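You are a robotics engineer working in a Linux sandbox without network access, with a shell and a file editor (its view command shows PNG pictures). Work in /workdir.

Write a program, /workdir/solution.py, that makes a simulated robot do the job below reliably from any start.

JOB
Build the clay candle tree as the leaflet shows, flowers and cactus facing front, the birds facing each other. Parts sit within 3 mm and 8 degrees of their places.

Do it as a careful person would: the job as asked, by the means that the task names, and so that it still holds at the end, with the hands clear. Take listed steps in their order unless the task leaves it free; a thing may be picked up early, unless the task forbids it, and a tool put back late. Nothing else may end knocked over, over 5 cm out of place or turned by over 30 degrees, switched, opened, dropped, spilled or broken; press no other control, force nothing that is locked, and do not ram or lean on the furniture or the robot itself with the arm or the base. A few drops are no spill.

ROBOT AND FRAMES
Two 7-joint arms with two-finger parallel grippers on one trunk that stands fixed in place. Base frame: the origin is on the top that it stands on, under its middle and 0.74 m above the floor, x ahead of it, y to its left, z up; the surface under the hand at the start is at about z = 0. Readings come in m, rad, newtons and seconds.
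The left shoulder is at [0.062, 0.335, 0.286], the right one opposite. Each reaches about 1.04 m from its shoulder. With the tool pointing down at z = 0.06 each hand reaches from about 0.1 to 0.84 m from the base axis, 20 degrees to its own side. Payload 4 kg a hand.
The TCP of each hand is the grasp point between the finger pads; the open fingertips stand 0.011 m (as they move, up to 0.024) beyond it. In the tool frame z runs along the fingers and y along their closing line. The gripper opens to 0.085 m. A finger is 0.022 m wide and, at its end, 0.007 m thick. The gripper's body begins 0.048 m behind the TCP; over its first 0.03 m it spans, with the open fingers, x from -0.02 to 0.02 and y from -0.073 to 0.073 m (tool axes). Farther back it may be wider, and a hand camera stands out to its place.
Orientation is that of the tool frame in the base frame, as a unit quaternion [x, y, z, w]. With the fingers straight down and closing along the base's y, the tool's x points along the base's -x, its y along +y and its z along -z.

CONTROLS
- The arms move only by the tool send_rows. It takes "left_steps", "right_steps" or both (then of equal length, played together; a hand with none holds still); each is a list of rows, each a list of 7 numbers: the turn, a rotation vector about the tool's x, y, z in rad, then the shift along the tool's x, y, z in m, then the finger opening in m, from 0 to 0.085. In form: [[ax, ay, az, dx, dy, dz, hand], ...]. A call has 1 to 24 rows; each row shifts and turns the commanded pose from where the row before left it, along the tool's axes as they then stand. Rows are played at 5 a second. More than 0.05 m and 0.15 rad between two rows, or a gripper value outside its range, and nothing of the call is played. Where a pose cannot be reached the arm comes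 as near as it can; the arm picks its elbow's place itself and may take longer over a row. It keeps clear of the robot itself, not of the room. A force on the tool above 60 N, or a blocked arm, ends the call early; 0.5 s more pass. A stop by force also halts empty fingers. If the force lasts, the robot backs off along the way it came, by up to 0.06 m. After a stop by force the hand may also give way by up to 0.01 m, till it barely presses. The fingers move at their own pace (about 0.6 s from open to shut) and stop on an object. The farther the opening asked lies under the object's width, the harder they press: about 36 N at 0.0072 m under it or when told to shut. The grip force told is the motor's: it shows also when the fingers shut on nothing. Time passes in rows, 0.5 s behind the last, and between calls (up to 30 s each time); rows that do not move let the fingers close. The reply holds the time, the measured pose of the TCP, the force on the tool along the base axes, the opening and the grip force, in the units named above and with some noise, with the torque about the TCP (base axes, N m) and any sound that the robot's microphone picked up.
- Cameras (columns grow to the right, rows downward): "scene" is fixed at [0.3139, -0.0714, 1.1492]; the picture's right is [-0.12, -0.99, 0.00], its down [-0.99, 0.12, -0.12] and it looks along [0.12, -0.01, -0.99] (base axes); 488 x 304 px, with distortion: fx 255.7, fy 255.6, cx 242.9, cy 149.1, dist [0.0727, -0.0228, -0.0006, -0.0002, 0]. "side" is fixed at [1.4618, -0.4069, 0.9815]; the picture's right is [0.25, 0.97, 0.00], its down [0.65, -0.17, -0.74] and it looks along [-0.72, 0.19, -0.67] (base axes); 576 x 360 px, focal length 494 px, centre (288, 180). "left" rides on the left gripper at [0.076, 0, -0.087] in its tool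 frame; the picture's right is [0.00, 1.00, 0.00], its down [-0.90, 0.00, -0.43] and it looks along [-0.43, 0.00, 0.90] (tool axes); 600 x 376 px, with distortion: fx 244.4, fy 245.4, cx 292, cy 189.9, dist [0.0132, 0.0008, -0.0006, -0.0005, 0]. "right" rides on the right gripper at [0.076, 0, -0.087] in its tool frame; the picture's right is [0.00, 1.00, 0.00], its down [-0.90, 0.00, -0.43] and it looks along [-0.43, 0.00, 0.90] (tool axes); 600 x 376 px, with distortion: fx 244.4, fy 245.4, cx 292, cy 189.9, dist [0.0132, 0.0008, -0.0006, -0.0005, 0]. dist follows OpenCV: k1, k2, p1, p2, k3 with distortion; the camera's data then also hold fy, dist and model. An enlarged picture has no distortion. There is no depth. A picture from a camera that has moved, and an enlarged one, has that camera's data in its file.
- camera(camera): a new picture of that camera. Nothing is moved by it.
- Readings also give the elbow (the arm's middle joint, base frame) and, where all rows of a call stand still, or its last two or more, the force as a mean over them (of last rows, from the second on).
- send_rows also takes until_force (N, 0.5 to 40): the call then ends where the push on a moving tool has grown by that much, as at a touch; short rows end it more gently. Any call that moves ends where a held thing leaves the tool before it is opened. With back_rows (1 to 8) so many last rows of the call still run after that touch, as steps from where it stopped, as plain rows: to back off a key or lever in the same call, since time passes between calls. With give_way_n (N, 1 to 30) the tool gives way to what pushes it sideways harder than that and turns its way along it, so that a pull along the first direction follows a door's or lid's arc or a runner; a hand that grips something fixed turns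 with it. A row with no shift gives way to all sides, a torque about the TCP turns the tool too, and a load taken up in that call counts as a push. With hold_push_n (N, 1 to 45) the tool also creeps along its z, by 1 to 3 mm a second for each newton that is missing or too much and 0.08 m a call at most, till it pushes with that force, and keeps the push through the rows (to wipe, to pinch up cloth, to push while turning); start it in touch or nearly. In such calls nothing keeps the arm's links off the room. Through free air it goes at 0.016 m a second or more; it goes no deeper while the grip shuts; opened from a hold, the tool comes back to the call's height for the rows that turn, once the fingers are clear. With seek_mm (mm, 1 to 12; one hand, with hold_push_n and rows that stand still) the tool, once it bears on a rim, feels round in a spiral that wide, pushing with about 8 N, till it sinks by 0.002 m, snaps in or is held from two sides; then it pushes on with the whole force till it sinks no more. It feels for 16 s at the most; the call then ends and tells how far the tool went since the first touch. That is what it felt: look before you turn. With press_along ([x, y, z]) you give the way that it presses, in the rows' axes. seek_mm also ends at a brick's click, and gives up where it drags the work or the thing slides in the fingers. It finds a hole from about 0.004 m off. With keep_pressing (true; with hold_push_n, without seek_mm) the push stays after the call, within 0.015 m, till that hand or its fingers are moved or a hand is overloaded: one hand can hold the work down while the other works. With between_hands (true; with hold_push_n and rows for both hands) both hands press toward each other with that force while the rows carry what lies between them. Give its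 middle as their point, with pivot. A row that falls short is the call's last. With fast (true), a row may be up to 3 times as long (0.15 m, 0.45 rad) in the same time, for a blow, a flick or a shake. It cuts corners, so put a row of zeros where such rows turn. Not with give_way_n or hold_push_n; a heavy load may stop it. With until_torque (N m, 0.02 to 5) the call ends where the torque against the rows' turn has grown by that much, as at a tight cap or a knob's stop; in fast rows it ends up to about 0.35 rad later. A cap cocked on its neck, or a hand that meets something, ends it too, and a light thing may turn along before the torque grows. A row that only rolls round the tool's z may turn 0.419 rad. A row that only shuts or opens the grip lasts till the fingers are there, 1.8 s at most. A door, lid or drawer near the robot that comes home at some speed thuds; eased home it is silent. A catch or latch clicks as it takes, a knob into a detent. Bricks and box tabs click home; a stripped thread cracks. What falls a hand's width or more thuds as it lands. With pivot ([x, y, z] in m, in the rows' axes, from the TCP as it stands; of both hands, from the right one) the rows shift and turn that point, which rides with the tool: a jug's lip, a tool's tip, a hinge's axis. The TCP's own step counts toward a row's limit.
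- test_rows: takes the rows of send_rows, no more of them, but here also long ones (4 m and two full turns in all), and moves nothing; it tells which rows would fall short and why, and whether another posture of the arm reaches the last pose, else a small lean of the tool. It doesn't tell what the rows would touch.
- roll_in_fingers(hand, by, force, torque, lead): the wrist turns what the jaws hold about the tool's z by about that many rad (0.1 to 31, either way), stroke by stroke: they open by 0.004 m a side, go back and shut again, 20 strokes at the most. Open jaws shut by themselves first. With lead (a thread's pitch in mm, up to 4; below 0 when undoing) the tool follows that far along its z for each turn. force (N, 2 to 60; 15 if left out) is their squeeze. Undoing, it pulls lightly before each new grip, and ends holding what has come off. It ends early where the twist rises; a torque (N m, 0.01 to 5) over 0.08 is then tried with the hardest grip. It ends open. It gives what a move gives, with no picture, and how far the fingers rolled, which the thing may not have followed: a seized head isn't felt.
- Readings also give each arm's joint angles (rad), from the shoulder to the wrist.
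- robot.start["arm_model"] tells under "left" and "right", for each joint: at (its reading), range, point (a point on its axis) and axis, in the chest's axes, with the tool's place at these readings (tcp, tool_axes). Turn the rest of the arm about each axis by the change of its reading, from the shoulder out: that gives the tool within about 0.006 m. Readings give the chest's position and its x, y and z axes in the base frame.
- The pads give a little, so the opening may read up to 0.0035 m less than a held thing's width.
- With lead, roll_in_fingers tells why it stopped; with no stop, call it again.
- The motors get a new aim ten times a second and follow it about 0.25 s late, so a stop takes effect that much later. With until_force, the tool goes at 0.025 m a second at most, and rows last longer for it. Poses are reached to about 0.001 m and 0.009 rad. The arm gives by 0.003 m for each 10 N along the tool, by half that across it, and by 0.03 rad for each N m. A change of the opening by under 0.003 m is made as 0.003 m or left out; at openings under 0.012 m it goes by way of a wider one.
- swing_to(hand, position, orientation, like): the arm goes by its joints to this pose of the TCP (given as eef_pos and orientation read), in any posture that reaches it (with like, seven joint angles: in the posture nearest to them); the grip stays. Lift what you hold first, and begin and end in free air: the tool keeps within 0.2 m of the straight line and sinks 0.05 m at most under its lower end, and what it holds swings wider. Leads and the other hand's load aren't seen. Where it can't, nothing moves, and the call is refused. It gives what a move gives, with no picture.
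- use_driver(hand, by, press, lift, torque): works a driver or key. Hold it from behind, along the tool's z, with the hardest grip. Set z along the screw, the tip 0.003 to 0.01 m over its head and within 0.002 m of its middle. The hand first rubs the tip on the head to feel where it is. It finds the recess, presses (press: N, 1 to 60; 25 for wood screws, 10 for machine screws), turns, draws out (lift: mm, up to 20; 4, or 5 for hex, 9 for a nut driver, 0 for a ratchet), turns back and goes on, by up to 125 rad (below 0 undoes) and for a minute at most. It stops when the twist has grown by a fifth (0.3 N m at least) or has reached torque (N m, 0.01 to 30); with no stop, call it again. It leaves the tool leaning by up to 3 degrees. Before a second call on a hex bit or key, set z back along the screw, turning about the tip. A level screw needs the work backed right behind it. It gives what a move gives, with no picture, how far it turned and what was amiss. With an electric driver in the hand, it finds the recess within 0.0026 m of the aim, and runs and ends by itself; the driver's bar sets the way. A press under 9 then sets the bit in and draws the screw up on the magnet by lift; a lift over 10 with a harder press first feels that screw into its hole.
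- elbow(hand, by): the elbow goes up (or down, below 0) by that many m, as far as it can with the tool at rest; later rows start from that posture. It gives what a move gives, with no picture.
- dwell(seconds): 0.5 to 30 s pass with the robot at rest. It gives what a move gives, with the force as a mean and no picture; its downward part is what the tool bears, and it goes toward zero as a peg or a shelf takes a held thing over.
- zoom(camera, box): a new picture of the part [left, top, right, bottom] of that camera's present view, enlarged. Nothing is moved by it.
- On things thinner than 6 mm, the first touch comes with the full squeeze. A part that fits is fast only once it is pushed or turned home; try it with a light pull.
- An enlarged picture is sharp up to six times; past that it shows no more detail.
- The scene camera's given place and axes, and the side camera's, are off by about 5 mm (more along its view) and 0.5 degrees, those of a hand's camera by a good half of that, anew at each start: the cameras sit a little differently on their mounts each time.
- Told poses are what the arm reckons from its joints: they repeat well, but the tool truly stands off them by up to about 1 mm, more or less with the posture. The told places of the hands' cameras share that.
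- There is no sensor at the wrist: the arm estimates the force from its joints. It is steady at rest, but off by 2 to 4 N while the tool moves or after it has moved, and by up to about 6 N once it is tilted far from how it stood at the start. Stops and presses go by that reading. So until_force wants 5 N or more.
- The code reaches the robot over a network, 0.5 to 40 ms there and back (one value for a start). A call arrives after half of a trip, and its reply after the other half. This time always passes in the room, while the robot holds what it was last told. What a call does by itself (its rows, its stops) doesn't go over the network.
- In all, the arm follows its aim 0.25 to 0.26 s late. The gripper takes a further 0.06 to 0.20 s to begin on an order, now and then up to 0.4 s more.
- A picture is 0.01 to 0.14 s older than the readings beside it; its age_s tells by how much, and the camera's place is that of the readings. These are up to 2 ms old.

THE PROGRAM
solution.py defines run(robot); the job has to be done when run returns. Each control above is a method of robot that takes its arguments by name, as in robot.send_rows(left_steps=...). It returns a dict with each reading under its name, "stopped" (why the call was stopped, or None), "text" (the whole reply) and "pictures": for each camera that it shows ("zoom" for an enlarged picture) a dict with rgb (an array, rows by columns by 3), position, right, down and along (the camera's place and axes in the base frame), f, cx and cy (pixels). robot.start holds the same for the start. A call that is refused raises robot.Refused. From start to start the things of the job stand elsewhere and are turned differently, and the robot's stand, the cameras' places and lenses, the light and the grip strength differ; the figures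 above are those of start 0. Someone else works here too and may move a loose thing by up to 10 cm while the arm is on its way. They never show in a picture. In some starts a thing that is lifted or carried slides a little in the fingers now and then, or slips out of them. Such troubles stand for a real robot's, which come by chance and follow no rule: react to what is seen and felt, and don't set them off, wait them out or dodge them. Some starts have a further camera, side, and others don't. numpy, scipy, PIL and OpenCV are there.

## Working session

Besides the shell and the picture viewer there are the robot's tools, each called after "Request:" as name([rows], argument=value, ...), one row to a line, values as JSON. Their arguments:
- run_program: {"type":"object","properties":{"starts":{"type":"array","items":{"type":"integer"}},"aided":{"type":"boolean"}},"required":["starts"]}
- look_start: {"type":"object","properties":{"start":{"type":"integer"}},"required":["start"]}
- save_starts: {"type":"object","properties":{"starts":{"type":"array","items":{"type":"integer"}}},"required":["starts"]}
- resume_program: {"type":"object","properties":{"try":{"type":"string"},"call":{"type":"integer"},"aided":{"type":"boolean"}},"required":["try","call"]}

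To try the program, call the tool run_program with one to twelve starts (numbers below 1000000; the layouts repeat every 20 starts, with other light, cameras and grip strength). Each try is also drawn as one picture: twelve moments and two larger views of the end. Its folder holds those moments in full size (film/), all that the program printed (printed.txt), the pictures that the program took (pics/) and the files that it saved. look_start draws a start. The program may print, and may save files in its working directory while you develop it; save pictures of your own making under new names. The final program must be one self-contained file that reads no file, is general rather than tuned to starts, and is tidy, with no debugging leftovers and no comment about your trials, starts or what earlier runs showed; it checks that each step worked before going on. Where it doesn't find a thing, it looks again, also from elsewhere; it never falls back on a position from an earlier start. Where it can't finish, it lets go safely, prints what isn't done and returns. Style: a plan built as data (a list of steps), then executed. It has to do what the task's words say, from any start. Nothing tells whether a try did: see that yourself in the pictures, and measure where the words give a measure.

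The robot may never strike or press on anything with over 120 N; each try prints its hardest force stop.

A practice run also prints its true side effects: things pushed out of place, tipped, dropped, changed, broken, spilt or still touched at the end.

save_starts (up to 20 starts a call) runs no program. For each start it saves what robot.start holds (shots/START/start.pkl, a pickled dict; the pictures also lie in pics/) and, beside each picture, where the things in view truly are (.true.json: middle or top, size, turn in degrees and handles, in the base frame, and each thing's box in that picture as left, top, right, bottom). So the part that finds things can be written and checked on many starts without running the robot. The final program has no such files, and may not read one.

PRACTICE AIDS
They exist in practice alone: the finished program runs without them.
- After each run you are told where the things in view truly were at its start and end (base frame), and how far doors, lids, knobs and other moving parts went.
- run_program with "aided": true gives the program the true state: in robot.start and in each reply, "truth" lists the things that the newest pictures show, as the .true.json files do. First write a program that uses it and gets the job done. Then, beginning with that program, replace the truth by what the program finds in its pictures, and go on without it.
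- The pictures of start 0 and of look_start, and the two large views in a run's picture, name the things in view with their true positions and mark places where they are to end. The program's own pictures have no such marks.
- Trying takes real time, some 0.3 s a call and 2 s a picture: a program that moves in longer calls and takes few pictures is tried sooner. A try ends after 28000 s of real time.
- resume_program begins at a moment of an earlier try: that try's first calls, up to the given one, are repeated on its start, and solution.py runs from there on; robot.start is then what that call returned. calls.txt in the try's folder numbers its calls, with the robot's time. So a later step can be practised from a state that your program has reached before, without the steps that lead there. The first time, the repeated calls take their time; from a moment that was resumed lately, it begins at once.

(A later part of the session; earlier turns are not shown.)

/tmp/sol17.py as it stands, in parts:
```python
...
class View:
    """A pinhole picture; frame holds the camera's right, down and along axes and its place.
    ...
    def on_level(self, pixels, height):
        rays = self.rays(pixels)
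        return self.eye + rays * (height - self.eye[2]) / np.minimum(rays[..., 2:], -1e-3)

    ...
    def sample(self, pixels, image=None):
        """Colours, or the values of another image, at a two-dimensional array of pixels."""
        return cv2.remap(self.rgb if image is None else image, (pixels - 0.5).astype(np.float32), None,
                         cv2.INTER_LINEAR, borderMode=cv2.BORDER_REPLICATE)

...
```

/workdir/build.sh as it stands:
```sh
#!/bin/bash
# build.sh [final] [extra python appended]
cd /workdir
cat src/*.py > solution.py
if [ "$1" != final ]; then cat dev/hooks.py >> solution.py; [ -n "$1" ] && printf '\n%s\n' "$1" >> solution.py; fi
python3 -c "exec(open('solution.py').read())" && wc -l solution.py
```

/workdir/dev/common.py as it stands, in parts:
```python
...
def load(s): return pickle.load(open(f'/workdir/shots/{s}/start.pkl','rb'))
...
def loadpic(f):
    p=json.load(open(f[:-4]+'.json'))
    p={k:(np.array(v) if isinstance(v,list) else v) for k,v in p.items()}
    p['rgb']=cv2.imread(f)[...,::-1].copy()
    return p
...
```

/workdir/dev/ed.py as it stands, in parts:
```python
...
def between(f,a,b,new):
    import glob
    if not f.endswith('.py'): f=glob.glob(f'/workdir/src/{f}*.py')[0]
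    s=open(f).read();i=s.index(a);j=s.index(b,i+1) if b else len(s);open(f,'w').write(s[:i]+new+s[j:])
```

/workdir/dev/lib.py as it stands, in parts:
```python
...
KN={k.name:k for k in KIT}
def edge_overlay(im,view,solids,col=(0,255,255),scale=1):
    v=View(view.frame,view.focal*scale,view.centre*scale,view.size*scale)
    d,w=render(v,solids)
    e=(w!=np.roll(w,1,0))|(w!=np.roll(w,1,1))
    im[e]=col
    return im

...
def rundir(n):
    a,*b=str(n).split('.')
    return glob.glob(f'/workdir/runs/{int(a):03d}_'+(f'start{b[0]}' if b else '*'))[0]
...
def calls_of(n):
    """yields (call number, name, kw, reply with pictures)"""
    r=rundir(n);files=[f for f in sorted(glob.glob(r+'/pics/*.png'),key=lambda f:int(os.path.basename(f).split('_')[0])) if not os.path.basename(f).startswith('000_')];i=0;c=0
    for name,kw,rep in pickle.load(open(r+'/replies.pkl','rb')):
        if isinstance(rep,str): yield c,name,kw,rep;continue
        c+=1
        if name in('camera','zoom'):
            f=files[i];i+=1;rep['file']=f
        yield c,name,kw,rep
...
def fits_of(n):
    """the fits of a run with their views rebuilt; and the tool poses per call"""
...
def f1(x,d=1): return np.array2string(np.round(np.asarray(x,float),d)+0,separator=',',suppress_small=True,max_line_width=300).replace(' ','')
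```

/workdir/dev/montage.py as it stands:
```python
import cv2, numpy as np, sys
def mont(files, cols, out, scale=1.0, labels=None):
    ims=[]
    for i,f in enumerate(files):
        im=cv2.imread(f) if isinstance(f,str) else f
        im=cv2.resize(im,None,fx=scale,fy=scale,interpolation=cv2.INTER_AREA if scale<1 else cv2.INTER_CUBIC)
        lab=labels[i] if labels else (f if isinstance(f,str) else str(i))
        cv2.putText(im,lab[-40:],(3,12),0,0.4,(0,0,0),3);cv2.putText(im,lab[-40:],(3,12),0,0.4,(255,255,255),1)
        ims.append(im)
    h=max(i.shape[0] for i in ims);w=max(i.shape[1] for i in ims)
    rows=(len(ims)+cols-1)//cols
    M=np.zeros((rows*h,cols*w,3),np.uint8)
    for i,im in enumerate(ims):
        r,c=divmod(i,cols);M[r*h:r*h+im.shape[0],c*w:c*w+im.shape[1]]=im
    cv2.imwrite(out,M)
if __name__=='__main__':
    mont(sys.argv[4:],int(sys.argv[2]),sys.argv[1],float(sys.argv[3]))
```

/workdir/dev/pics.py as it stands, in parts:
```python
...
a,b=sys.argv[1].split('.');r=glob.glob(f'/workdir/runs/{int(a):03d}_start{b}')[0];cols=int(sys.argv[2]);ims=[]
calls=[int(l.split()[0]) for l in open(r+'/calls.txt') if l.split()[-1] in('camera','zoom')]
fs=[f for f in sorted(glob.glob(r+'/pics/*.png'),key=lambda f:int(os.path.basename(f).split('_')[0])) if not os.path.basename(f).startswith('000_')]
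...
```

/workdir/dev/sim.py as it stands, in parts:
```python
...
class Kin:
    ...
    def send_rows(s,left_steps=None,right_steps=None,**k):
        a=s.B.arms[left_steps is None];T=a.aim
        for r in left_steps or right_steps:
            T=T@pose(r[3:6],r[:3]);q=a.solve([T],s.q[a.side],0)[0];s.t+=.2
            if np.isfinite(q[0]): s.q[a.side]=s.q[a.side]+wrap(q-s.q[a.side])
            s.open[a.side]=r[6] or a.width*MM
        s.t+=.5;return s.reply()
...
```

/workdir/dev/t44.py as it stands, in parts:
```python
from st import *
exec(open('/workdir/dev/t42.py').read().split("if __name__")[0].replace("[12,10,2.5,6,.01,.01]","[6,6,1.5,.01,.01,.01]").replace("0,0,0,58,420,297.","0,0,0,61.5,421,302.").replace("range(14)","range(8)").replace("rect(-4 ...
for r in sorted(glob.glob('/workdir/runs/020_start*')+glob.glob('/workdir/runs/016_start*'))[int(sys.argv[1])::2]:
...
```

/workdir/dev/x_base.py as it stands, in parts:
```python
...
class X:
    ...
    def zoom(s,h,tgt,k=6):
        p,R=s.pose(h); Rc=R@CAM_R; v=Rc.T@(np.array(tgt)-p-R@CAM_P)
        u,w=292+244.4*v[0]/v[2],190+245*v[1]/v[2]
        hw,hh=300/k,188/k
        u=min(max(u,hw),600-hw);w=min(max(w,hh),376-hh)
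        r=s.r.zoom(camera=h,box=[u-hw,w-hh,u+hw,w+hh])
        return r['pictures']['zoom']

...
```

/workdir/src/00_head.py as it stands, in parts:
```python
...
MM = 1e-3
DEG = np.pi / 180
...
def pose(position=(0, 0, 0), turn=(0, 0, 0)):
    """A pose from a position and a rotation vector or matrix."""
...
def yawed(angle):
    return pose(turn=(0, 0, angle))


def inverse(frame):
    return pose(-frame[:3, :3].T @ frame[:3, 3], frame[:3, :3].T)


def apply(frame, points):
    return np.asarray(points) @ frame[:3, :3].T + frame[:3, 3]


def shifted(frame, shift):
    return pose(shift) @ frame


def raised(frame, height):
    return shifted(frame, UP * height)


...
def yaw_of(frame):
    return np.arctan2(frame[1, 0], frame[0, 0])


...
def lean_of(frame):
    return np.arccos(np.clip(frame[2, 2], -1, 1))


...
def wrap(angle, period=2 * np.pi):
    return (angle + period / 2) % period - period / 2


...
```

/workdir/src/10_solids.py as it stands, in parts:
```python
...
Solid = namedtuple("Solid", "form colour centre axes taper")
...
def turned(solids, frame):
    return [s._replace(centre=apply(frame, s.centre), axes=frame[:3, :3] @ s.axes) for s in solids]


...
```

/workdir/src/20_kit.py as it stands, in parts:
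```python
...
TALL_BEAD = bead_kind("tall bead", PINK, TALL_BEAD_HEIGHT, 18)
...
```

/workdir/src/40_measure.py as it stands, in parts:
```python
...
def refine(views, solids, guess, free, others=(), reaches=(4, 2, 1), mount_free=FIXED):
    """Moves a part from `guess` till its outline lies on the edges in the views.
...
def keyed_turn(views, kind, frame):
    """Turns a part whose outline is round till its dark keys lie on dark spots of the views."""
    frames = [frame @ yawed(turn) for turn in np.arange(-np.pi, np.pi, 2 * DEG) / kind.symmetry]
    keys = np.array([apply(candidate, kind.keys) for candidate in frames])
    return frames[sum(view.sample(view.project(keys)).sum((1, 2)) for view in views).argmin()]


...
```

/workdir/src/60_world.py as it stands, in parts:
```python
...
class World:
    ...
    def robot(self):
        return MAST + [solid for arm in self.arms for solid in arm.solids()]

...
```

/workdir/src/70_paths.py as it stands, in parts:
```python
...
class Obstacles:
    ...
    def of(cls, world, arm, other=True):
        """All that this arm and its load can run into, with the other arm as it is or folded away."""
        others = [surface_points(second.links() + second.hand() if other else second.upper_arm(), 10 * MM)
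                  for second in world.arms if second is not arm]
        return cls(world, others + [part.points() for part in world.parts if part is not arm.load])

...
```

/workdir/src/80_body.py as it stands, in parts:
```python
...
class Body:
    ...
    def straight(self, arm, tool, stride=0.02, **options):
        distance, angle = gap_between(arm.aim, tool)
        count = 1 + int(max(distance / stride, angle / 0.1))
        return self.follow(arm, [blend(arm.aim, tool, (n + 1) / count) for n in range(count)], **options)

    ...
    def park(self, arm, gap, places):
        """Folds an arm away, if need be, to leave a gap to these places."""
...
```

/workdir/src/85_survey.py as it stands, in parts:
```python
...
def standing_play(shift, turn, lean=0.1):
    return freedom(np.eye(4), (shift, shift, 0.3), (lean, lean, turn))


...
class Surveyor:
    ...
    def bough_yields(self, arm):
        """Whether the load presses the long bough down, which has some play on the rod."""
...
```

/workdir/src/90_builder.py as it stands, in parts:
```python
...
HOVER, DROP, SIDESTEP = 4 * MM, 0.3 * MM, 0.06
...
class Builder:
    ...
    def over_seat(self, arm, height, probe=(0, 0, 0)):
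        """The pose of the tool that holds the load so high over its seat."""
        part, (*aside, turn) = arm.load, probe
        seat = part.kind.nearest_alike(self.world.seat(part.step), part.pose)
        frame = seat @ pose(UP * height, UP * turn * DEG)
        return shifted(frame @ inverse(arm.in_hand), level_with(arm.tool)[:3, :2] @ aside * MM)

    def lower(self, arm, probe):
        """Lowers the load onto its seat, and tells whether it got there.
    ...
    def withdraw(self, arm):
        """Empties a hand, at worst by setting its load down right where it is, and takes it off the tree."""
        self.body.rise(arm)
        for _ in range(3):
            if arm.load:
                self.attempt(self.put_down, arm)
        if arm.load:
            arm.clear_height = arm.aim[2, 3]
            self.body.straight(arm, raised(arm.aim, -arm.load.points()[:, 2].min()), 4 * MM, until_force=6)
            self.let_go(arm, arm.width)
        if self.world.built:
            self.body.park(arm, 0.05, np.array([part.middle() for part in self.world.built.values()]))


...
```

View /tmp/a.png

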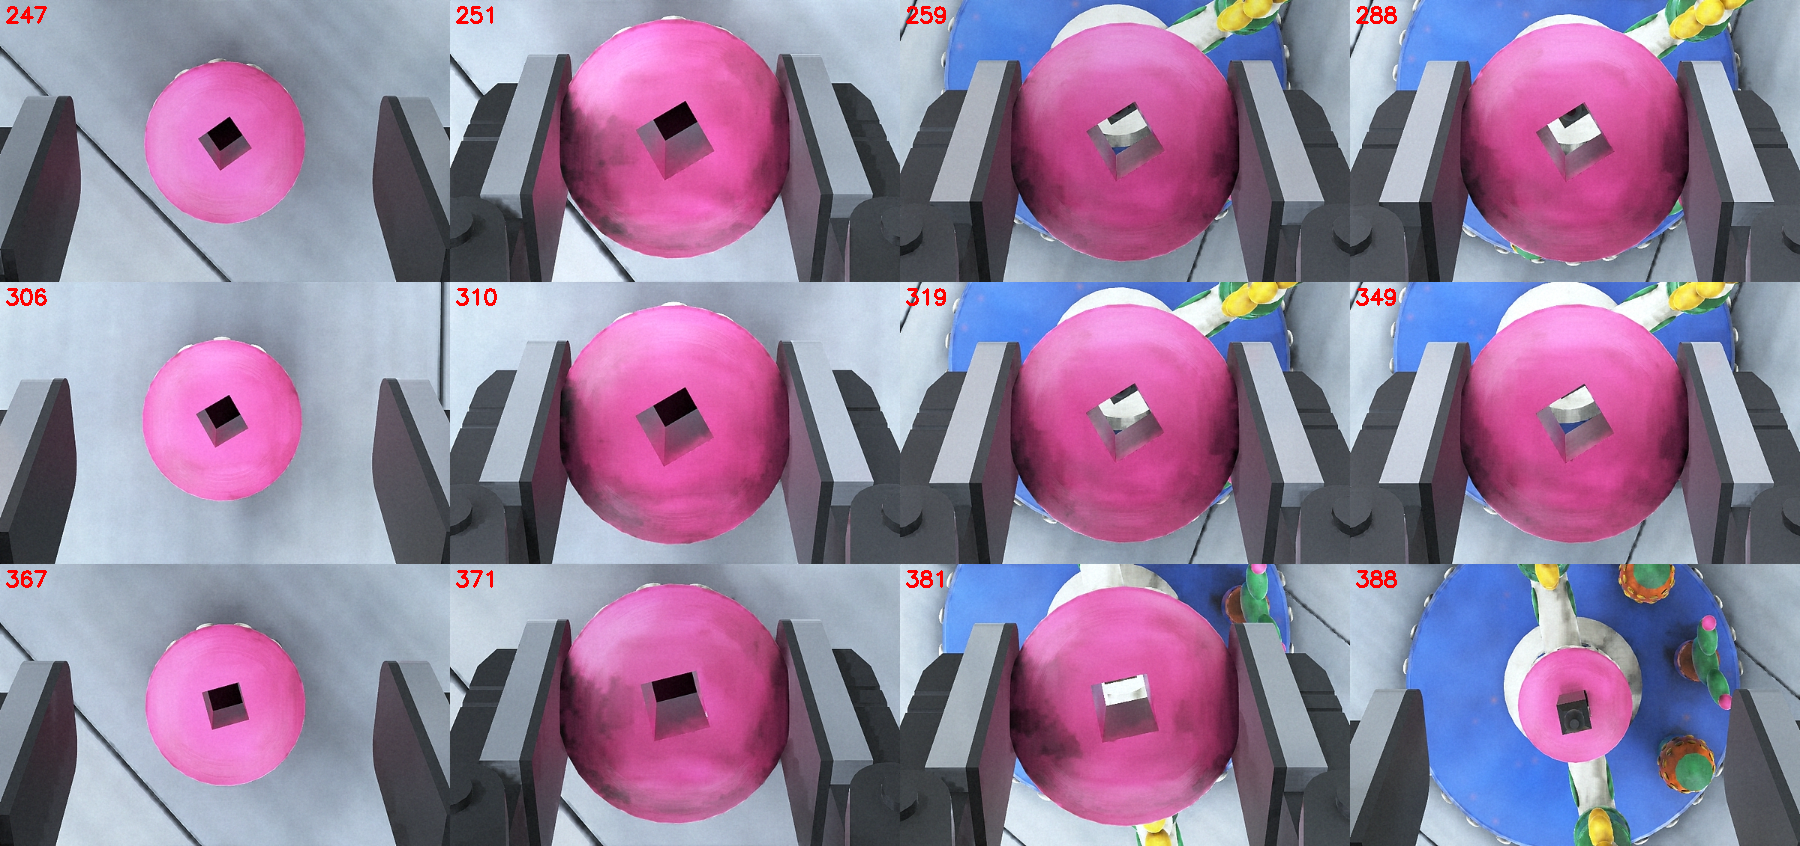

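```bash
cd /workdir; cat > dev/t47.py <<'E'
"""dataset of bead close-ups with the true yaw"""
from lib import *
out=[]
for r in sorted(glob.glob('/workdir/runs/020_start*')+glob.glob('/workdir/runs/016_start*')+glob.glob('/workdir/runs/017_start*')):
    run=str(int(r.split('/')[-1][:3]))+'.'+r.split('start')[-1]
    if not os.path.exists(r+'/fits.pkl'): continue
    fits,reps=fits_of(run)
    for f in fits:
        if 'bead' in f['name'] and tuple(f['reaches']) in((6,3,1.5),(3,1.5,0.8)) and lean_of(f['pose'])<.3 and f['agree']>.45:
            c=f['c']
            while not reps[c][2].get('truth'): c-=1
            t=[t for t in reps[c][2]['truth'] if t['name']==f['name']]
            if t and np.linalg.norm(t[0]['centre'][:2]-f['pose'][:2,3])<.005:
                v=f['views']()[0]
                out.append((run,f['c'],f['name'],f['reaches'],(v.frame,v.focal,v.centre,v.size,v.rgb.astype(np.uint8),v.grey,[tuple(s) for s in v.robot]),f['pose'],t[0]['yaw']))
pickle.dump(out,open('/tmp/beads.pkl','wb'));print(len(out))
E
cat > dev/t48.py <<'E'
from lib import *
D=pickle.load(open('/tmp/beads.pkl','rb'))
def view(v): return View(*v[:4],v[4].astype(np.float32),v[5],[Solid(*s) for s in v[6]])
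rng=np.random.default_rng(0);E={}
for run,c,name,reaches,v,p,yaw in D:
    k=KN[name];v=view(v)
    err=lambda f:wrap(yaw_of(f)/DEG-yaw,90)
    a=keyed_turn([v],k,p@yawed(rng.uniform(0,2)))
    b=refine([v],k.solids,a,standing_play(1,3),(),(1,.7)).pose
    E.setdefault((name,reaches[0]),[]).append((err(p),err(a),err(b)))
for k,e in E.items():
    e=np.abs(e);print(k,len(e),*[n+' '+f1([np.median(x),np.percentile(x,90),x.max()]) for n,x in zip(('as run','keyed','refined'),e.T)])
E
cd dev; ../py t47.py; ../py t48.py
```

```text
130
('tall bead', 6) 44 as run [14.,34.4,40.] keyed [0.8,2.2,2.5] refined [0.5,1.4,2.]
('tall bead', 3) 34 as run [0.7,2.4,2.9] keyed [0.8,1.7,3.3] refined [0.7,1.5,2.]
('short bead', 6) 27 as run [22.,40.,45.] keyed [1.4,3.3,3.6] refined [0.5,1.8,2.2]
('short bead', 3) 25 as run [0.5,0.9,1.4] keyed [2.,3.6,4.] refined [0.6,1.3,1.6]
```

```bash
cd /workdir; cat > dev/t49.py <<'E'
from lib import *
r=rundir('23.102')
calls=[int(l.split()[0]) for l in open(r+'/calls.txt') if l.split()[-1] in('camera','zoom')]
fs=[f for f in sorted(glob.glob(r+'/pics/*.png'),key=lambda f:int(os.path.basename(f).split('_')[0])) if not os.path.basename(f).startswith('000_')]
F=dict(zip(calls,fs));k=TALL_BEAD;ims=[];out=[]
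for c in(247,306,367):
    v=View.of(loadpic(F[c]));v.grey=np.median(v.rgb[:60,:100],(0,1))
    p=pose(v.on_level(np.array([300,188.]),.042)*(1,1,0))
    p=refine([v],k.solids,p,standing_play(4,0),(),(6,3,1.5)).pose
    a=keyed_turn([v],k,p);b=refine([v],k.solids,a,standing_play(1,3),(),(1,.7)).pose
    print(c,f1(p[:3,3]/MM),[round(yaw_of(x)/DEG%90,1) for x in(a,b)],v.sample(np.array([[[300,130.],[300,210],[300,175]]])).round())
    ims.append(edge_overlay(cv2.resize(v.rgb.astype(np.uint8),None,fx=3,fy=3),v,turned(k.solids,b),(255,255,0),3)[280:860,600:1200])
    out.append((v.frame,v.focal,v.centre,v.size,v.rgb.astype(np.uint8),v.grey,[]))
cv2.imwrite('/tmp/a.png',np.hstack(ims)[...,::-1])
E
cd dev; ../py t49.py
```

```text
247 [495.6,-244.,0.4] [np.float64(35.5), np.float64(35.6)] [[[232. 113. 192.]
  [109.  59.  85.]
  [ 10.   4.   6.]]]
306 [440.5,-56.9,0.5] [np.float64(80.5), np.float64(78.8)] [[[252. 134. 224.]
  [142.  80. 111.]
  [ 14.   2.   6.]]]
367 [476.5,-232.3,0.5] [np.float64(19.0), np.float64(18.7)] [[[241. 116. 202.]
  [108.  67.  92.]
  [ 22.   4.  12.]]]
```

View /tmp/a.png

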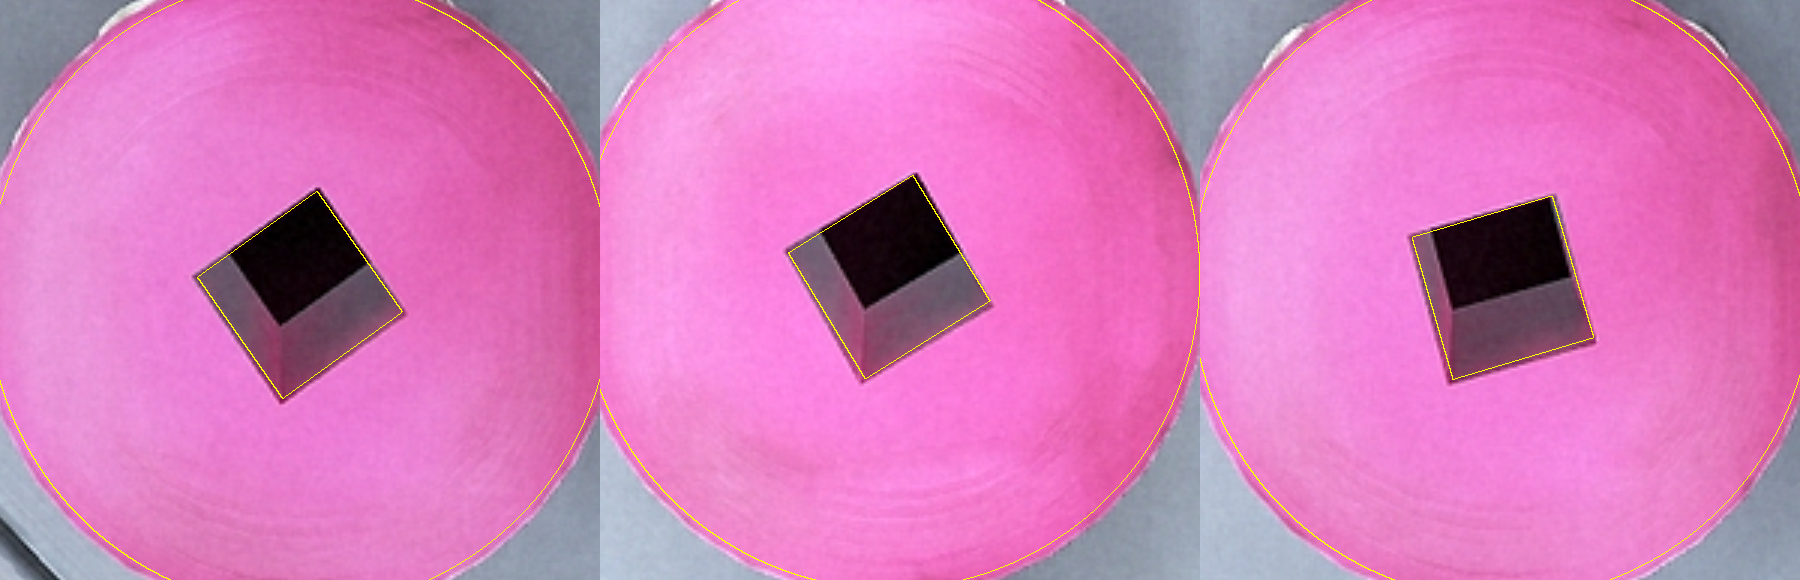

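```bash
cd /workdir; cat > /tmp/p5.py <<'E'
import sys;sys.path.insert(0,'/workdir/dev'); from ed import *
sub('90','self.body.park(arm, 0.05, np.array','self.body.park(arm, 0.12, np.array')
E
./py /tmp/p5.py; ./build.sh; sed -n '257,294p' runs/023_start102/calls.txt | awk '{printf "%s:%s:%s ", $1,$2,substr($4,1,2)}'
```

```text
2628 solution.py
257:420.1:se 258:420.1:zo 259:420.7:zo 260:421.6:se 261:425.3:se 262:426.7:se 263:427.6:se 264:428.3:se 265:429.0:se 266:429.0:zo 267:429.6:zo 268:430.5:se 269:433.7:se 270:435.0:se 271:435.8:se 272:436.5:se 273:436.5:zo 274:437.0:zo 275:438.0:se 276:438.7:se 277:441.9:se 278:443.3:se 279:444.0:se 280:444.8:se 281:444.8:zo 282:445.2:zo 283:446.3:se 284:449.4:se 285:450.7:se 286:451.4:se 287:452.3:se 288:452.3:zo 289:452.9:zo 290:454.0:se 291:455.4:se 292:456.1:se 293:457.0:se 294:462.1:sw 
```

Request:
run_program(starts=[102], aided=true)

```text
start 102: the program ran to its end; ended at 860 s after 582 calls; force stops 0; side effects: none; picture: runs/024_start102/film.png
truly, at the start (base frame, m): clay tree foot middle [0.299, -0.157, 0.103], turned -83.0 degrees; long bough middle [0.459, -0.088, 0.028], turned 138.0 degrees; tall bead middle [0.498, -0.242, 0.021], turned -145.0 degrees; short bough middle [0.749, -0.297, 0.025], turned 177.0 degrees; short bead middle [0.151, 0.277, 0.011], turned -14.0 degrees; clay cactus middle [0.328, 0.07, 0.029], turned 107.0 degrees; clay pineapple middle [0.115, 0.046, 0.027], turned -18.0 degrees; clay pineapple middle [0.023, 0.1, 0.027], turned -146.0 degrees; yellow clay flower middle [0.587, -0.238, 0.025], turned 135.0 degrees; yellow clay flower middle [0.08, -0.035, 0.025], turned 166.0 degrees; pink clay flower middle [0.416, -0.268, 0.025], turned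 166.0 degrees; pink clay flower middle [0.287, 0.045, 0.025], turned 142.0 degrees; clay bird middle [0.591, -0.324, 0.023], turned 118.0 degrees; clay bird middle [0.196, 0.142, 0.023], turned 129.0 degrees; candle cup middle [0.386, -0.356, 0.018], turned -63.0 degrees; candle cup middle [0.113, -0.235, 0.018], turned -180.0 degrees
truly, at the end (base frame, m): clay tree foot middle [0.299, -0.157, 0.103], turned -83.0 degrees; long bough middle [0.299, -0.157, 0.104], turned 97.0 degrees; tall bead middle [0.299, -0.157, 0.123], turned -84.0 degrees; short bough middle [0.299, -0.157, 0.169], turned -83.0 degrees; short bead middle [0.299, -0.157, 0.181], turned -83.0 degrees; clay cactus middle [0.239, -0.165, 0.052], turned 97.0 degrees; clay pineapple middle [0.251, -0.119, 0.05], turned 18.0 degrees; clay pineapple middle [0.262, -0.205, 0.05], turned 159.0 degrees; yellow clay flower middle [0.292, -0.102, 0.122], turned -83.0 degrees; yellow clay flower middle [0.306, -0.212, 0.122], turned -81.0 degrees; pink clay flower middle [0.312, -0.258, 0.128], turned 98.0 degrees; pink clay flower middle [0.286, -0.056, 0.128], turned 98.0 degrees; clay bird middle [0.308, -0.232, 0.203], turned 98.0 degrees; clay bird middle [0.29, -0.083, 0.203], turned -84.0 degrees; candle cup middle [0.319, -0.308, 0.138], turned -70.0 degrees; candle cup middle [0.299, -0.157, 0.21], turned -158.0 degrees
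```

```bash
cd /workdir; ./py dev/sum.py 24; awk '/STEP tall bead/,/PLACED tall bead/' runs/024_start102/log.txt | cut -c1-190 | head -90
```

```text
== 102: placed 19; 582  859.8 END cpu 241 | 198:N review right yellow flower | 212:N adjust right yellow flower | 223:N review 6 | 281:E tall bead [498,-242,21] -> [524,-318,21] yaw -145.0 -143.0 tilt 0 | 284:the fingers did not get hold of the tall bead (tall bead) | 286:N miss tall_bead[498,-243]0.60 | 286:the tall bead is not where it was (tall bead) | 537:N review 19 | 559:N adjust left pink flower | 559:there is no way to take the pink flower (right candle) | 559:N adjust left pink flower | 559:there is no way to take the pink flower (right candle) | 559:N adjust right pink flower | 559:there is no way to take the pink flower (right candle) | 559:N adjust right pink flower | 559:there is no way to take the pink flower (right candle) | 559:N adjust left cup | 572:N review 19
 274  437.1 STEP tall bead cpu 134
 274  437.1   grip r 0.033 -> 0.0328 drift [0.,0.,0.][0.,0.,0.]
 275  441.7   swing r [0.88,0.38,0.02,1.72,0.2,1.22,-2.42] off 0.01 [348.,-85.,220.]
 276  443.5   swing r [0.52,0.74,0.,1.62,0.51,1.12,-2.39] off 0.04 [498.,-235.,106.]
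 277  444.4   grip r 0.051000000000000004 -> 0.0508 drift [-0.9,0.2,-0.3][0.,0.,0.]
 278  444.4   notice +candle[615,-402]0.60 +cup[701,-420]0.48
 279  444.4   fit tall bead 1 agree 0.76 moved [-0.7,0.2,0.3][0.,-0.,0.] at [497.8,-242.6,0.3] yaw -0.0 lean 0.0
 279  444.4   fit tall bead 1 agree 1.00 moved [0.,-0.,0.2][-0.,-0.,-2.2] at [497.9,-242.6,0.5] yaw 35.8 lean 0.0
 279  444.4   grip r 0.051000000000000004 -> 0.0508 drift [0.,0.,0.][0.,0.,0.]
 280  446.8   straight r 2.5 err [0.1,0.4,-0.5] [-0.1,-0.,0.] F [-1.1,0.6,2.3] 
 281  449.8 EVENT tall bead [498.,-242.,21.] -> [524.,-318.,21.] yaw -145.0 -143.0 tilt 0
 281  449.8   straight r 61.6 err [-0.1,0.1,0.3] [-0.1,0.1,-0.1] F [-0.8,-1.6,2.3] {'until_force': 8}
 282  450.9   grip r 0 -> 0.0 drift [0.,0.1,0.1][0.,0.,0.]
 283  451.9   grip r 0.051000000000000004 -> 0.0508 drift [0.,0.,0.][0.,0.,0.]
 284  453.3   straight r 61.9 err [0.1,0.3,0.1] [-0.,0.,-0.1] F [-1.1,-1.,0.3] 
 284  453.3 SETBACK the fingers did not get hold of the tall bead
 284  453.3 STEP tall bead cpu 139
 284  453.3   grip r 0.051000000000000004 -> 0.0508 drift [0.,0.,0.][0.,0.,0.]
 285  458.4   swing r [0.37,0.88,0.,1.31,0.25,1.43,-2.72] off 0.06 [501.,-238.,106.]
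 285  458.4   grip r 0.051000000000000004 -> 0.0508 drift [0.,0.,0.][0.,0.,0.]
 286  458.4   notice -tall_bead[498,-243]0.60 +tall_bead[523,-320]0.60
 286  458.4 NOTE miss tall_bead[498,-243]0.60
 286  458.4 SETBACK the tall bead is not where it was
 286  458.4 STEP tall bead cpu 142
 286  458.4   grip r 0.051000000000000004 -> 0.0508 drift [0.,0.,0.][0.,0.,0.]
 287  462.0   swing r [0.31,0.88,0.03,1.27,0.25,1.45,-2.68] off 0.06 [517.,-275.,116.]
 288  463.0   swing r [0.21,0.9,0.,1.26,0.28,1.44,-2.67] off 0.01 [528.,-315.,105.]
 288  463.0   grip r 0.051000000000000004 -> 0.0508 drift [0.,0.,0.][0.,0.,0.]
 290  463.0   fit tall bead 1 agree 0.82 moved [0.6,-0.9,0.2][0.,0.,0.] at [523.8,-318.5,0.2] yaw 0.0 lean 0.0
 290  463.0   fit tall bead 1 agree 1.00 moved [-0.,-0.,0.2][0.,0.,-1.2] at [523.7,-318.5,0.4] yaw 36.3 lean 0.0
 290  463.0   grip r 0.051000000000000004 -> 0.0508 drift [0.,0.,0.][0.,0.,0.]
 291  465.5   straight r 1.6 err [-0.1,0.2,-0.5] [0.1,0.3,0.] F [-1.3,1.7,0.3] 
 292  468.4   straight r 61.6 err [0.1,0.,-0.6] [0.1,0.3,-0.1] F [-0.4,-0.3,2.1] {'until_force': 8}
 293  470.1   grip r 0 -> 0.0377 drift [0.1,0.1,-0.3][0.,0.,0.]
 294  470.1   fit tall bead 1 agree 0.86 moved [-0.7,0.,0.2][0.,-0.,-0.2] at [523.2,-318.9,0.6] yaw 36.1 lean 0.0
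 295  471.6   straight r 62.3 err [0.4,0.,0.4] [0.2,-0.1,-0.1] F [-1.,-0.9,-0.9] 
 296  474.5   swing r [0.44,0.67,-0.01,1.39,0.34,1.5,-2.52] off 0.04 [484.,-240.,202.]
 297  476.7   swing r [1.06,0.23,0.,1.85,0.41,1.42,-2.37] off 0.02 [296.,-150.,273.]
 298  476.7   in hand [-15.,-0.1,40.9] change [-0.2,-0.,-0.][-0.1,0.3,-0.9] true [-0.1,0.2,-0.3] yaw 1.2 tilt 0 foot [-0.2,0.1,0.6] yaw -0.6 tilt 0 alike 0.52
 299  476.7   fit foot 1 agree 0.87 moved [-0.5,-0.5,0.3][0.1,-0.,-0.2] at [298.5,-156.6,0.3] yaw -82.6 lean 0.1
 300  478.6   straight r 20.9 err [-0.7,-0.,-0.4] [-0.1,0.,-0.2] F [0.,-1.3,0.2] 
 301  478.6   in hand [-15.1,-0.,41.] change [0.1,0.1,-0.1][0.1,-0.2,2.] true [0.4,0.6,-0.8] yaw -0.2 tilt 0 foot [0.6,-0.4,0.7] yaw -0.4 tilt 0 alike 0.51
 302  478.6   fit foot 2 agree 0.86 moved [0.2,-0.,0.5][0.,-0.,-0.] at [298.5,-156.8,0.5] yaw -82.7 lean 0.1
 303  480.1   straight r 1.7 err [-0.2,0.1,0.7] [0.,0.1,-0.1] F [-0.3,-0.4,1.] 
 304  484.3   straight r 26.7 err [0.6,-0.4,-0.2] [0.,0.1,-0.1] F [0.5,-0.9,1.5] {'until_force': 8}
 305  488.8   straight r 78.5 err [0.5,-0.2,-0.3] [0.,-0.,0.1] F [2.,-1.3,2.8] {'until_force': 8}
 305  488.8   lowered True (0, 0, 0) height -0.0
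 306  488.8   in hand [-15.1,-0.,40.8] change [0.1,0.,0.2][-0.,-0.1,-1.5] true [0.1,0.9,-0.6] yaw 1.2 tilt 0 foot [0.6,-0.2,0.6] yaw -0.3 tilt 0 alike 0.37
 307  490.1   grip r 0.051000000000000004 -> 0.0512 drift [-0.2,1.2,0.][-0.1,0.1,-0.]
 308  492.0   straight r 128.0 err [-0.9,-0.2,-0.4] [0.1,0.1,0.] F [-1.2,-0.4,0.7] 
 309  492.0   fit tall bead 1 agree 1.00 moved [0.1,0.,0.1][0.3,0.2,0.] at [298.4,-156.6,102.6] yaw 95.8 lean 0.3
 309  492.0   judge tall bead 0 [0.1,0.,0.1][0.3,0.2,-1.5] sway 0.0 true [0.5,0.5,-0.6] yaw 1.2 tilt 0
 309  492.0 PLACED tall bead true [0.5,0.5,-0.6] yaw 1.2 tilt 0 base [0.6,-0.2,0.6] yaw -0.3 tilt 0
```

```bash
cd /workdir; awk '$1>=537' runs/024_start102/log.txt | grep -E "judge (long|left pink|right pink|left cup|right cup|left candle|right candle)|swing|NOTE|fit foot" | cut -c1-170 | head -40; cat > solution.py <<'E'
import numpy as np
def run(robot):
    def show(r):
        print(r.get("t"), r.get("right_eef_pos"), r.get("right_contact_force"), r.get("right_ft_torque"), r.get("stopped"))
        print([(t["name"], t["centre"], t["yaw"], t["tilt"]) for t in r.get("truth", []) if t["name"] in ("tall bead", "clay tree foot", "long bough")])
    show(robot.start)
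    show(robot.camera(camera="right"))
    robot.zoom(camera="right", box=[200, 130, 400, 255])
    for c in ("scene", "left"):
        robot.camera(camera=c)
E
```

```text
 537  793.1   judge right candle 0 [-0.3,0.5,0.1][1.1,1.6,-0.] sway 0.0 true -
 537  793.1 NOTE review 19
 538  797.7   swing r [1.97,-0.21,0.,2.29,0.57,1.37,0.97] off 0.07 [165.,-159.,292.]
 539  797.7   fit foot 1 agree 0.82 moved [-2.,0.6,0.1][0.1,0.,-0.3] at [299.1,-156.5,0.1] yaw -82.5 lean 0.1
 539  797.7   judge long bough 0 [-0.,-0.4,0.7][-1.6,-0.,1.] sway 0.0 true [0.4,-0.4,-1.3] yaw 0.5 tilt 0
 539  797.7   judge left pink flower 1 [0.,-0.1,0.1][0.5,0.3,0.6] sway 1.8 true [0.7,0.4,-0.2] yaw -0.1 tilt 0
 539  797.7   judge right pink flower 1 [-0.1,-0.,-0.][0.4,-0.1,0.1] sway 1.8 true [1.,-0.,-0.1] yaw 0.4 tilt 0
 539  797.7   judge left cup 1 [0.3,0.4,0.2][-0.2,1.7,0.] sway 2.7 true [1.,-0.2,-1.] tilt 0
 539  797.7   judge right cup 1 [-0.1,-0.1,-0.][1.5,0.9,-0.] sway 2.7 true -
 539  797.7   judge left candle 0 [0.1,0.,0.2][0.5,0.5,-0.] sway 0.0 true -
 539  797.7   judge right candle 0 [0.3,0.1,0.5][-1.2,0.4,0.] sway 0.0 true -
 540  803.6   swing r [0.81,0.51,0.,1.25,0.1,1.8,0.24] off 0.01 [348.,-72.,312.]
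 541  803.6   fit foot 1 agree 0.80 moved [1.1,0.1,0.1][0.,-0.1,-0.4] at [299.4,-157.6,0.1] yaw -82.9 lean 0.1
 542  803.6   judge left pink flower 1 [0.2,0.1,-0.][-0.1,-0.6,0.7] sway 2.4 true [0.2,0.7,-0.3] yaw -0.1 tilt 0
 543  803.6   judge right pink flower 1 [0.1,-0.,0.3][-0.1,-0.4,0.2] sway 2.4 true [-0.1,-0.1,1.2] yaw 0.4 tilt 0
 544  803.6   judge left cup 1 [0.2,0.1,-0.1][0.2,0.2,-0.] sway 3.5 true [0.5,-0.,-1.4] tilt 0
 545  803.6   judge right cup 1 [0.,-0.3,0.6][0.4,0.2,-0.] sway 3.5 true -
 546  808.1   swing r [0.34,0.23,0.,1.56,-0.15,1.57,-0.58] off 0.02 [364.,-175.,327.]
 547  808.1   fit foot 1 agree 0.87 moved [-0.8,-0.6,0.2][0.,0.,0.2] at [298.7,-156.9,0.2] yaw -82.7 lean 0.0
 548  808.1   judge left pink flower 1 [-0.,0.2,0.1][-0.2,-0.1,0.4] sway 2.2 true [0.3,0.9,0.5] yaw 0.1 tilt 0
 549  808.1   judge right pink flower 1 [-0.,-0.2,-0.][-0.1,0.1,0.4] sway 2.2 true [0.1,0.,0.1] yaw 0.0 tilt 0
 550  808.1   judge left cup 1 [0.1,-0.1,0.4][0.,0.1,-0.] sway 3.3 true [0.5,0.4,-0.4] tilt 0
 551  808.1   judge right cup 1 [0.2,-0.5,-0.][-0.1,0.3,0.] sway 3.3 true -
 552  812.3   swing r [-0.4,0.05,0.,1.4,0.,1.7,-0.57] off 0.15 [365.,-458.,435.]
 553  815.7   swing l [0.02,0.53,0.02,1.07,-0.05,1.56,-1.49] off 0.01 [582.,310.,332.]
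 554  818.9   swing l [1.02,0.61,0.,0.93,-0.08,1.62,-1.28] off 0.01 [323.,-151.,330.]
 554  818.9   swing l [1.02,0.61,0.,0.93,-0.08,1.62,-1.28] off 0.01 [323.,-151.,330.]
 555  818.9   fit foot 1 agree 0.91 moved [0.2,0.4,0.][0.,0.,0.1] at [299.1,-157.,0.] yaw -82.7 lean 0.0
 556  818.9   judge left pink flower 1 [0.6,0.,-0.2][-0.3,-0.5,0.3] sway 2.3 true [0.3,0.6,0.9] yaw 0.1 tilt 0
 557  818.9   judge right pink flower 1 [-0.1,-0.3,-0.2][-0.5,0.,-0.1] sway 2.3 true [0.5,0.4,0.8] yaw 0.5 tilt 0
 558  818.9   judge left cup 1 [-0.1,0.5,-0.4][0.4,-0.1,0.] sway 3.4 true [0.6,0.,0.4] tilt 0
 559  818.9   judge right cup 1 [-0.2,-0.3,-0.4][-0.3,0.1,0.] sway 3.4 true -
 559  818.9 NOTE adjust left pink flower
 559  818.9 NOTE adjust left pink flower
 559  818.9 NOTE adjust right pink flower
 559  818.9 NOTE adjust right pink flower
 559  818.9 NOTE adjust left cup
 560  830.6   swing l [0.8,0.45,0.,1.2,0.,1.5,-1.29] off 0.01 [404.,-24.,330.]
 561  833.5   swing r [0.07,-0.,0.,2.16,-0.01,0.99,-0.7] off 0.09 [321.,-308.,225.]
 572  842.7   judge left cup 0 [0.9,0.1,0.3][0.3,0.9,-0.] sway 0.0 true [-0.2,0.,-0.2] tilt 0
```

Request:
resume_program(try="023_start102", call=263, aided=true)

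```text
start 102: the program ran to its end; ended at 428 s after 4 calls; force stops 0; side effects: tree tall is still touched; picture: runs/025_start102/film.png
truly, at the start (base frame, m): clay tree foot middle [0.299, -0.157, 0.103], turned -83.0 degrees; long bough middle [0.459, -0.088, 0.028], turned 138.0 degrees; tall bead middle [0.498, -0.242, 0.021], turned -145.0 degrees; short bough middle [0.749, -0.297, 0.025], turned 177.0 degrees; short bead middle [0.151, 0.277, 0.011], turned -14.0 degrees; clay cactus middle [0.328, 0.07, 0.029], turned 107.0 degrees; clay pineapple middle [0.115, 0.046, 0.027], turned -18.0 degrees; clay pineapple middle [0.023, 0.1, 0.027], turned -146.0 degrees; yellow clay flower middle [0.587, -0.238, 0.025], turned 135.0 degrees; yellow clay flower middle [0.08, -0.035, 0.025], turned 166.0 degrees; pink clay flower middle [0.416, -0.268, 0.025], turned 166.0 degrees; pink clay flower middle [0.287, 0.045, 0.025], turned 142.0 degrees; clay bird middle [0.591, -0.324, 0.023], turned 118.0 degrees; clay bird middle [0.196, 0.142, 0.023], turned 129.0 degrees; candle cup middle [0.386, -0.356, 0.018], turned -63.0 degrees; candle cup middle [0.113, -0.235, 0.018], turned -180.0 degrees
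truly, at the end (base frame, m): clay tree foot middle [0.299, -0.157, 0.103], turned -83.0 degrees; long bough middle [0.299, -0.157, 0.104], turned 97.0 degrees; tall bead middle [0.294, -0.157, 0.229], turned -81.0 degrees; short bough middle [0.749, -0.297, 0.025], turned 177.0 degrees; short bead middle [0.151, 0.277, 0.011], turned -14.0 degrees; clay cactus middle [0.239, -0.165, 0.052], turned 97.0 degrees; clay pineapple middle [0.251, -0.119, 0.05], turned 18.0 degrees; clay pineapple middle [0.262, -0.205, 0.05], turned 158.0 degrees; yellow clay flower middle [0.291, -0.101, 0.122], turned -83.0 degrees; yellow clay flower middle [0.306, -0.213, 0.122], turned -80.0 degrees; pink clay flower middle [0.311, -0.259, 0.128], turned 97.0 degrees; pink clay flower middle [0.286, -0.056, 0.128], turned 97.0 degrees; clay bird middle [0.591, -0.324, 0.023], turned 118.0 degrees; clay bird middle [0.196, 0.142, 0.023], turned 129.0 degrees; candle cup middle [0.386, -0.356, 0.018], turned -63.0 degrees; candle cup middle [0.113, -0.235, 0.018], turned -180.0 degrees
427.6 [0.289, -0.1542, 0.2529] [-2.1, -2.2, 0.8] [0.61, -0.18, 0.0] None
[('clay tree foot', [0.299, -0.157, 0.103], -83.0, 0), ('long bough', [0.299, -0.157, 0.104], 97.0, 0), ('tall bead', [0.294, -0.157, 0.229], -81.0, 3)]
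None None None None None
[('clay tree foot', [0.299, -0.157, 0.103], -83.0, 0), ('long bough', [0.299, -0.157, 0.104], 97.0, 0), ('tall bead', [0.294, -0.157, 0.229], -81.0, 3)]
```

```bash
cd /workdir; cat > solution.py <<'E'
import numpy as np
def run(robot):
    def show(r):
        print(r.get("t"), r.get("right_eef_pos"), r.get("right_orientation"), r.get("right_contact_force"), r.get("right_ft_torque"), r.get("stopped"))
        print([(t["name"], t["centre"], t["yaw"], t["tilt"]) for t in r.get("truth", []) if t["name"] in ("tall bead", "clay tree foot")])
    show(robot.start)
    from scipy.spatial.transform import Rotation
    R = Rotation.from_quat(robot.start["right_orientation"]).as_matrix()
    for n in range(5):
        show(robot.send_rows(right_steps=[[0, 0, 0, *(R.T @ [0, 0, -0.0015]), 0]] * 6, until_force=8))
E
```

```text
(no output)
```

Request:
resume_program(try="023_start102", call=260, aided=true)

```text
start 102: the program ran to its end; ended at 430 s after 5 calls; force stops 0; side effects: tree tall is still touched; picture: runs/026_start102/film.png
truly, at the start (base frame, m): clay tree foot middle [0.299, -0.157, 0.103], turned -83.0 degrees; long bough middle [0.459, -0.088, 0.028], turned 138.0 degrees; tall bead middle [0.498, -0.242, 0.021], turned -145.0 degrees; short bough middle [0.749, -0.297, 0.025], turned 177.0 degrees; short bead middle [0.151, 0.277, 0.011], turned -14.0 degrees; clay cactus middle [0.328, 0.07, 0.029], turned 107.0 degrees; clay pineapple middle [0.115, 0.046, 0.027], turned -18.0 degrees; clay pineapple middle [0.023, 0.1, 0.027], turned -146.0 degrees; yellow clay flower middle [0.587, -0.238, 0.025], turned 135.0 degrees; yellow clay flower middle [0.08, -0.035, 0.025], turned 166.0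 degrees; pink clay flower middle [0.416, -0.268, 0.025], turned 166.0 degrees; pink clay flower middle [0.287, 0.045, 0.025], turned 142.0 degrees; clay bird middle [0.591, -0.324, 0.023], turned 118.0 degrees; clay bird middle [0.196, 0.142, 0.023], turned 129.0 degrees; candle cup middle [0.386, -0.356, 0.018], turned -63.0 degrees; candle cup middle [0.113, -0.235, 0.018], turned -180.0 degrees
truly, at the end (base frame, m): clay tree foot middle [0.299, -0.156, 0.103], turned -82.0 degrees; long bough middle [0.299, -0.156, 0.104], turned 98.0 degrees; tall bead middle [0.299, -0.156, 0.183], turned -81.0 degrees; short bough middle [0.749, -0.297, 0.025], turned 177.0 degrees; short bead middle [0.151, 0.277, 0.011], turned -14.0 degrees; clay cactus middle [0.239, -0.164, 0.052], turned 98.0 degrees; clay pineapple middle [0.251, -0.119, 0.05], turned 18.0 degrees; clay pineapple middle [0.262, -0.205, 0.05], turned 159.0 degrees; yellow clay flower middle [0.291, -0.101, 0.122], turned -83.0 degrees; yellow clay flower middle [0.306, -0.212, 0.122], turned -80.0 degrees; pink clay flower middle [0.312, -0.258, 0.128], turned 98.0 degrees; pink clay flower middle [0.285, -0.055, 0.128], turned 97.0 degrees; clay bird middle [0.591, -0.324, 0.023], turned 118.0 degrees; clay bird middle [0.196, 0.142, 0.023], turned 129.0 degrees; candle cup middle [0.386, -0.356, 0.018], turned -63.0 degrees; candle cup middle [0.113, -0.235, 0.018], turned -180.0 degrees
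421.6 [0.2909, -0.1547, 0.251] [0.945, -0.186, 0.262, 0.055] [-0.6, -2.8, 1.8] [0.63, 0.09, 0.05] None
[('clay tree foot', [0.299, -0.157, 0.103], -83.0, 0), ('tall bead', [0.297, -0.157, 0.227], -81.0, 2)]
423.6 [0.2919, -0.1539, 0.2421] [0.945, -0.187, 0.264, 0.054] [1.3, -0.4, 3.4] [0.22, -0.23, 0.1] None
[('clay tree foot', [0.299, -0.157, 0.103], -83.0, 0), ('tall bead', [0.298, -0.156, 0.218], -81.0, 2)]
425.4 [0.2927, -0.1539, 0.2344] [0.944, -0.188, 0.266, 0.053] [3.2, -2.1, 6.9] [0.6, -0.36, 0.16] None
[('clay tree foot', [0.299, -0.157, 0.103], -83.0, 0), ('tall bead', [0.299, -0.156, 0.21], -81.0, 2)]
427.1 [0.293, -0.1537, 0.2244] [0.944, -0.189, 0.267, 0.053] [5.4, -1.6, 5.1] [0.35, -0.46, 0.08] None
[('clay tree foot', [0.299, -0.156, 0.103], -83.0, 0), ('tall bead', [0.299, -0.156, 0.2], -81.0, 2)]
428.8 [0.2927, -0.1538, 0.2163] [0.944, -0.188, 0.267, 0.052] [6.3, 0.4, 4.1] [0.32, -0.41, -0.08] None
[('clay tree foot', [0.299, -0.156, 0.103], -82.0, 0), ('tall bead', [0.299, -0.156, 0.192], -81.0, 2)]
430.4 [0.293, -0.1538, 0.2069] [0.944, -0.188, 0.267, 0.052] [7.5, 0.6, 3.9] [0.34, -0.36, 0.11] None
[('clay tree foot', [0.299, -0.156, 0.103], -82.0, 0), ('tall bead', [0.299, -0.156, 0.183], -81.0, 2)]
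```

```bash
cd /workdir; cat > /tmp/p6.py <<'E'
import sys;sys.path.insert(0,'/workdir/dev'); from ed import *
between('90','    def lower(self, arm, probe):','    def seat_load','''    def lower(self, arm, probe):
        """Lowers the load onto its seat, and tells whether it got there.

        Where it binds, the hand goes on down from where the pin or the rod has led it. Far out on
        the long bough it may press only lightly, or the tree would tip.
        """
        part, depth = arm.load, arm.load.step.depth * MM
        seat = self.world.seat(part.step)
        far_out = np.linalg.norm((seat - self.world.built["foot"].pose)[:2, 3]) > 0.12
        home, height, stalls = self.over_seat(arm, 0, probe), depth, 0
        for _ in range(8):
            entering = depth - height < 0.02 < depth - 0.01
            stride = 1.5 * MM if depth - height < 0.02 else 4 * MM
            stopped = self.body.straight(arm, raised(home, depth - 0.024 if entering else DROP), stride,
                                         until_force=5 if far_out else 8)
            before, height = height, apply(inverse(seat), part.pose[:3, 3])[2]
            if height < 4 * MM:
                return not (far_out and self.eyes.bough_yields(arm))
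            if stopped:
                home, stalls = shifted(home, (arm.tool - home)[:3, 3] * (1, 1, 0)), stalls + (before - height < MM)
            if stalls or stopped and height > depth - 6 * MM:
                break
        return False

''')
E
echo; grep -h -B4 "lowered False" runs/020_*/log.txt runs/016_*/log.txt runs/017_*/log.txt runs/019_*/log.txt | grep -E "lowered|until" | cut -c1-150 | head -60; grep -h "lowered" runs/020_*/log.txt runs/016_*/log.txt runs/017_*/log.txt | awk '{print $4}' | sort | uniq -c
```

```text
 444  738.8   straight r 14.6 err [-0.3,-0.7,6.9] [0.,-0.2,0.] F [-1.5,-0.2,1.9] {'until_force': 5}
 444  738.8   lowered False (0, 0, 0) height 7.2
 109  175.1   straight r 14.9 err [0.9,0.7,12.7] [0.,-0.1,-0.1] F [0.3,1.,0.2] {'until_force': 8}
 109  175.1   lowered False (0, 0, 0) height 13.0
 116  181.1   straight r 15.4 err [0.3,0.2,13.2] [-0.2,0.3,0.] F [1.3,0.4,0.7] {'until_force': 8}
 116  181.1   lowered False (1.8, 0, 0) height 13.5
 122  185.7   straight r 14.8 err [-0.3,-0.,13.] [0.1,0.3,-0.1] F [1.6,0.8,2.8] {'until_force': 8}
 122  185.7   lowered False (-1.8, 0, 0) height 13.3
 128  190.1   straight r 14.2 err [0.3,0.2,12.7] [-0.2,-0.3,0.1] F [-0.4,0.2,2.8] {'until_force': 8}
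 128  190.1   lowered False (1, 1.6, 0) height 13.0
      5 False
    491 True
```

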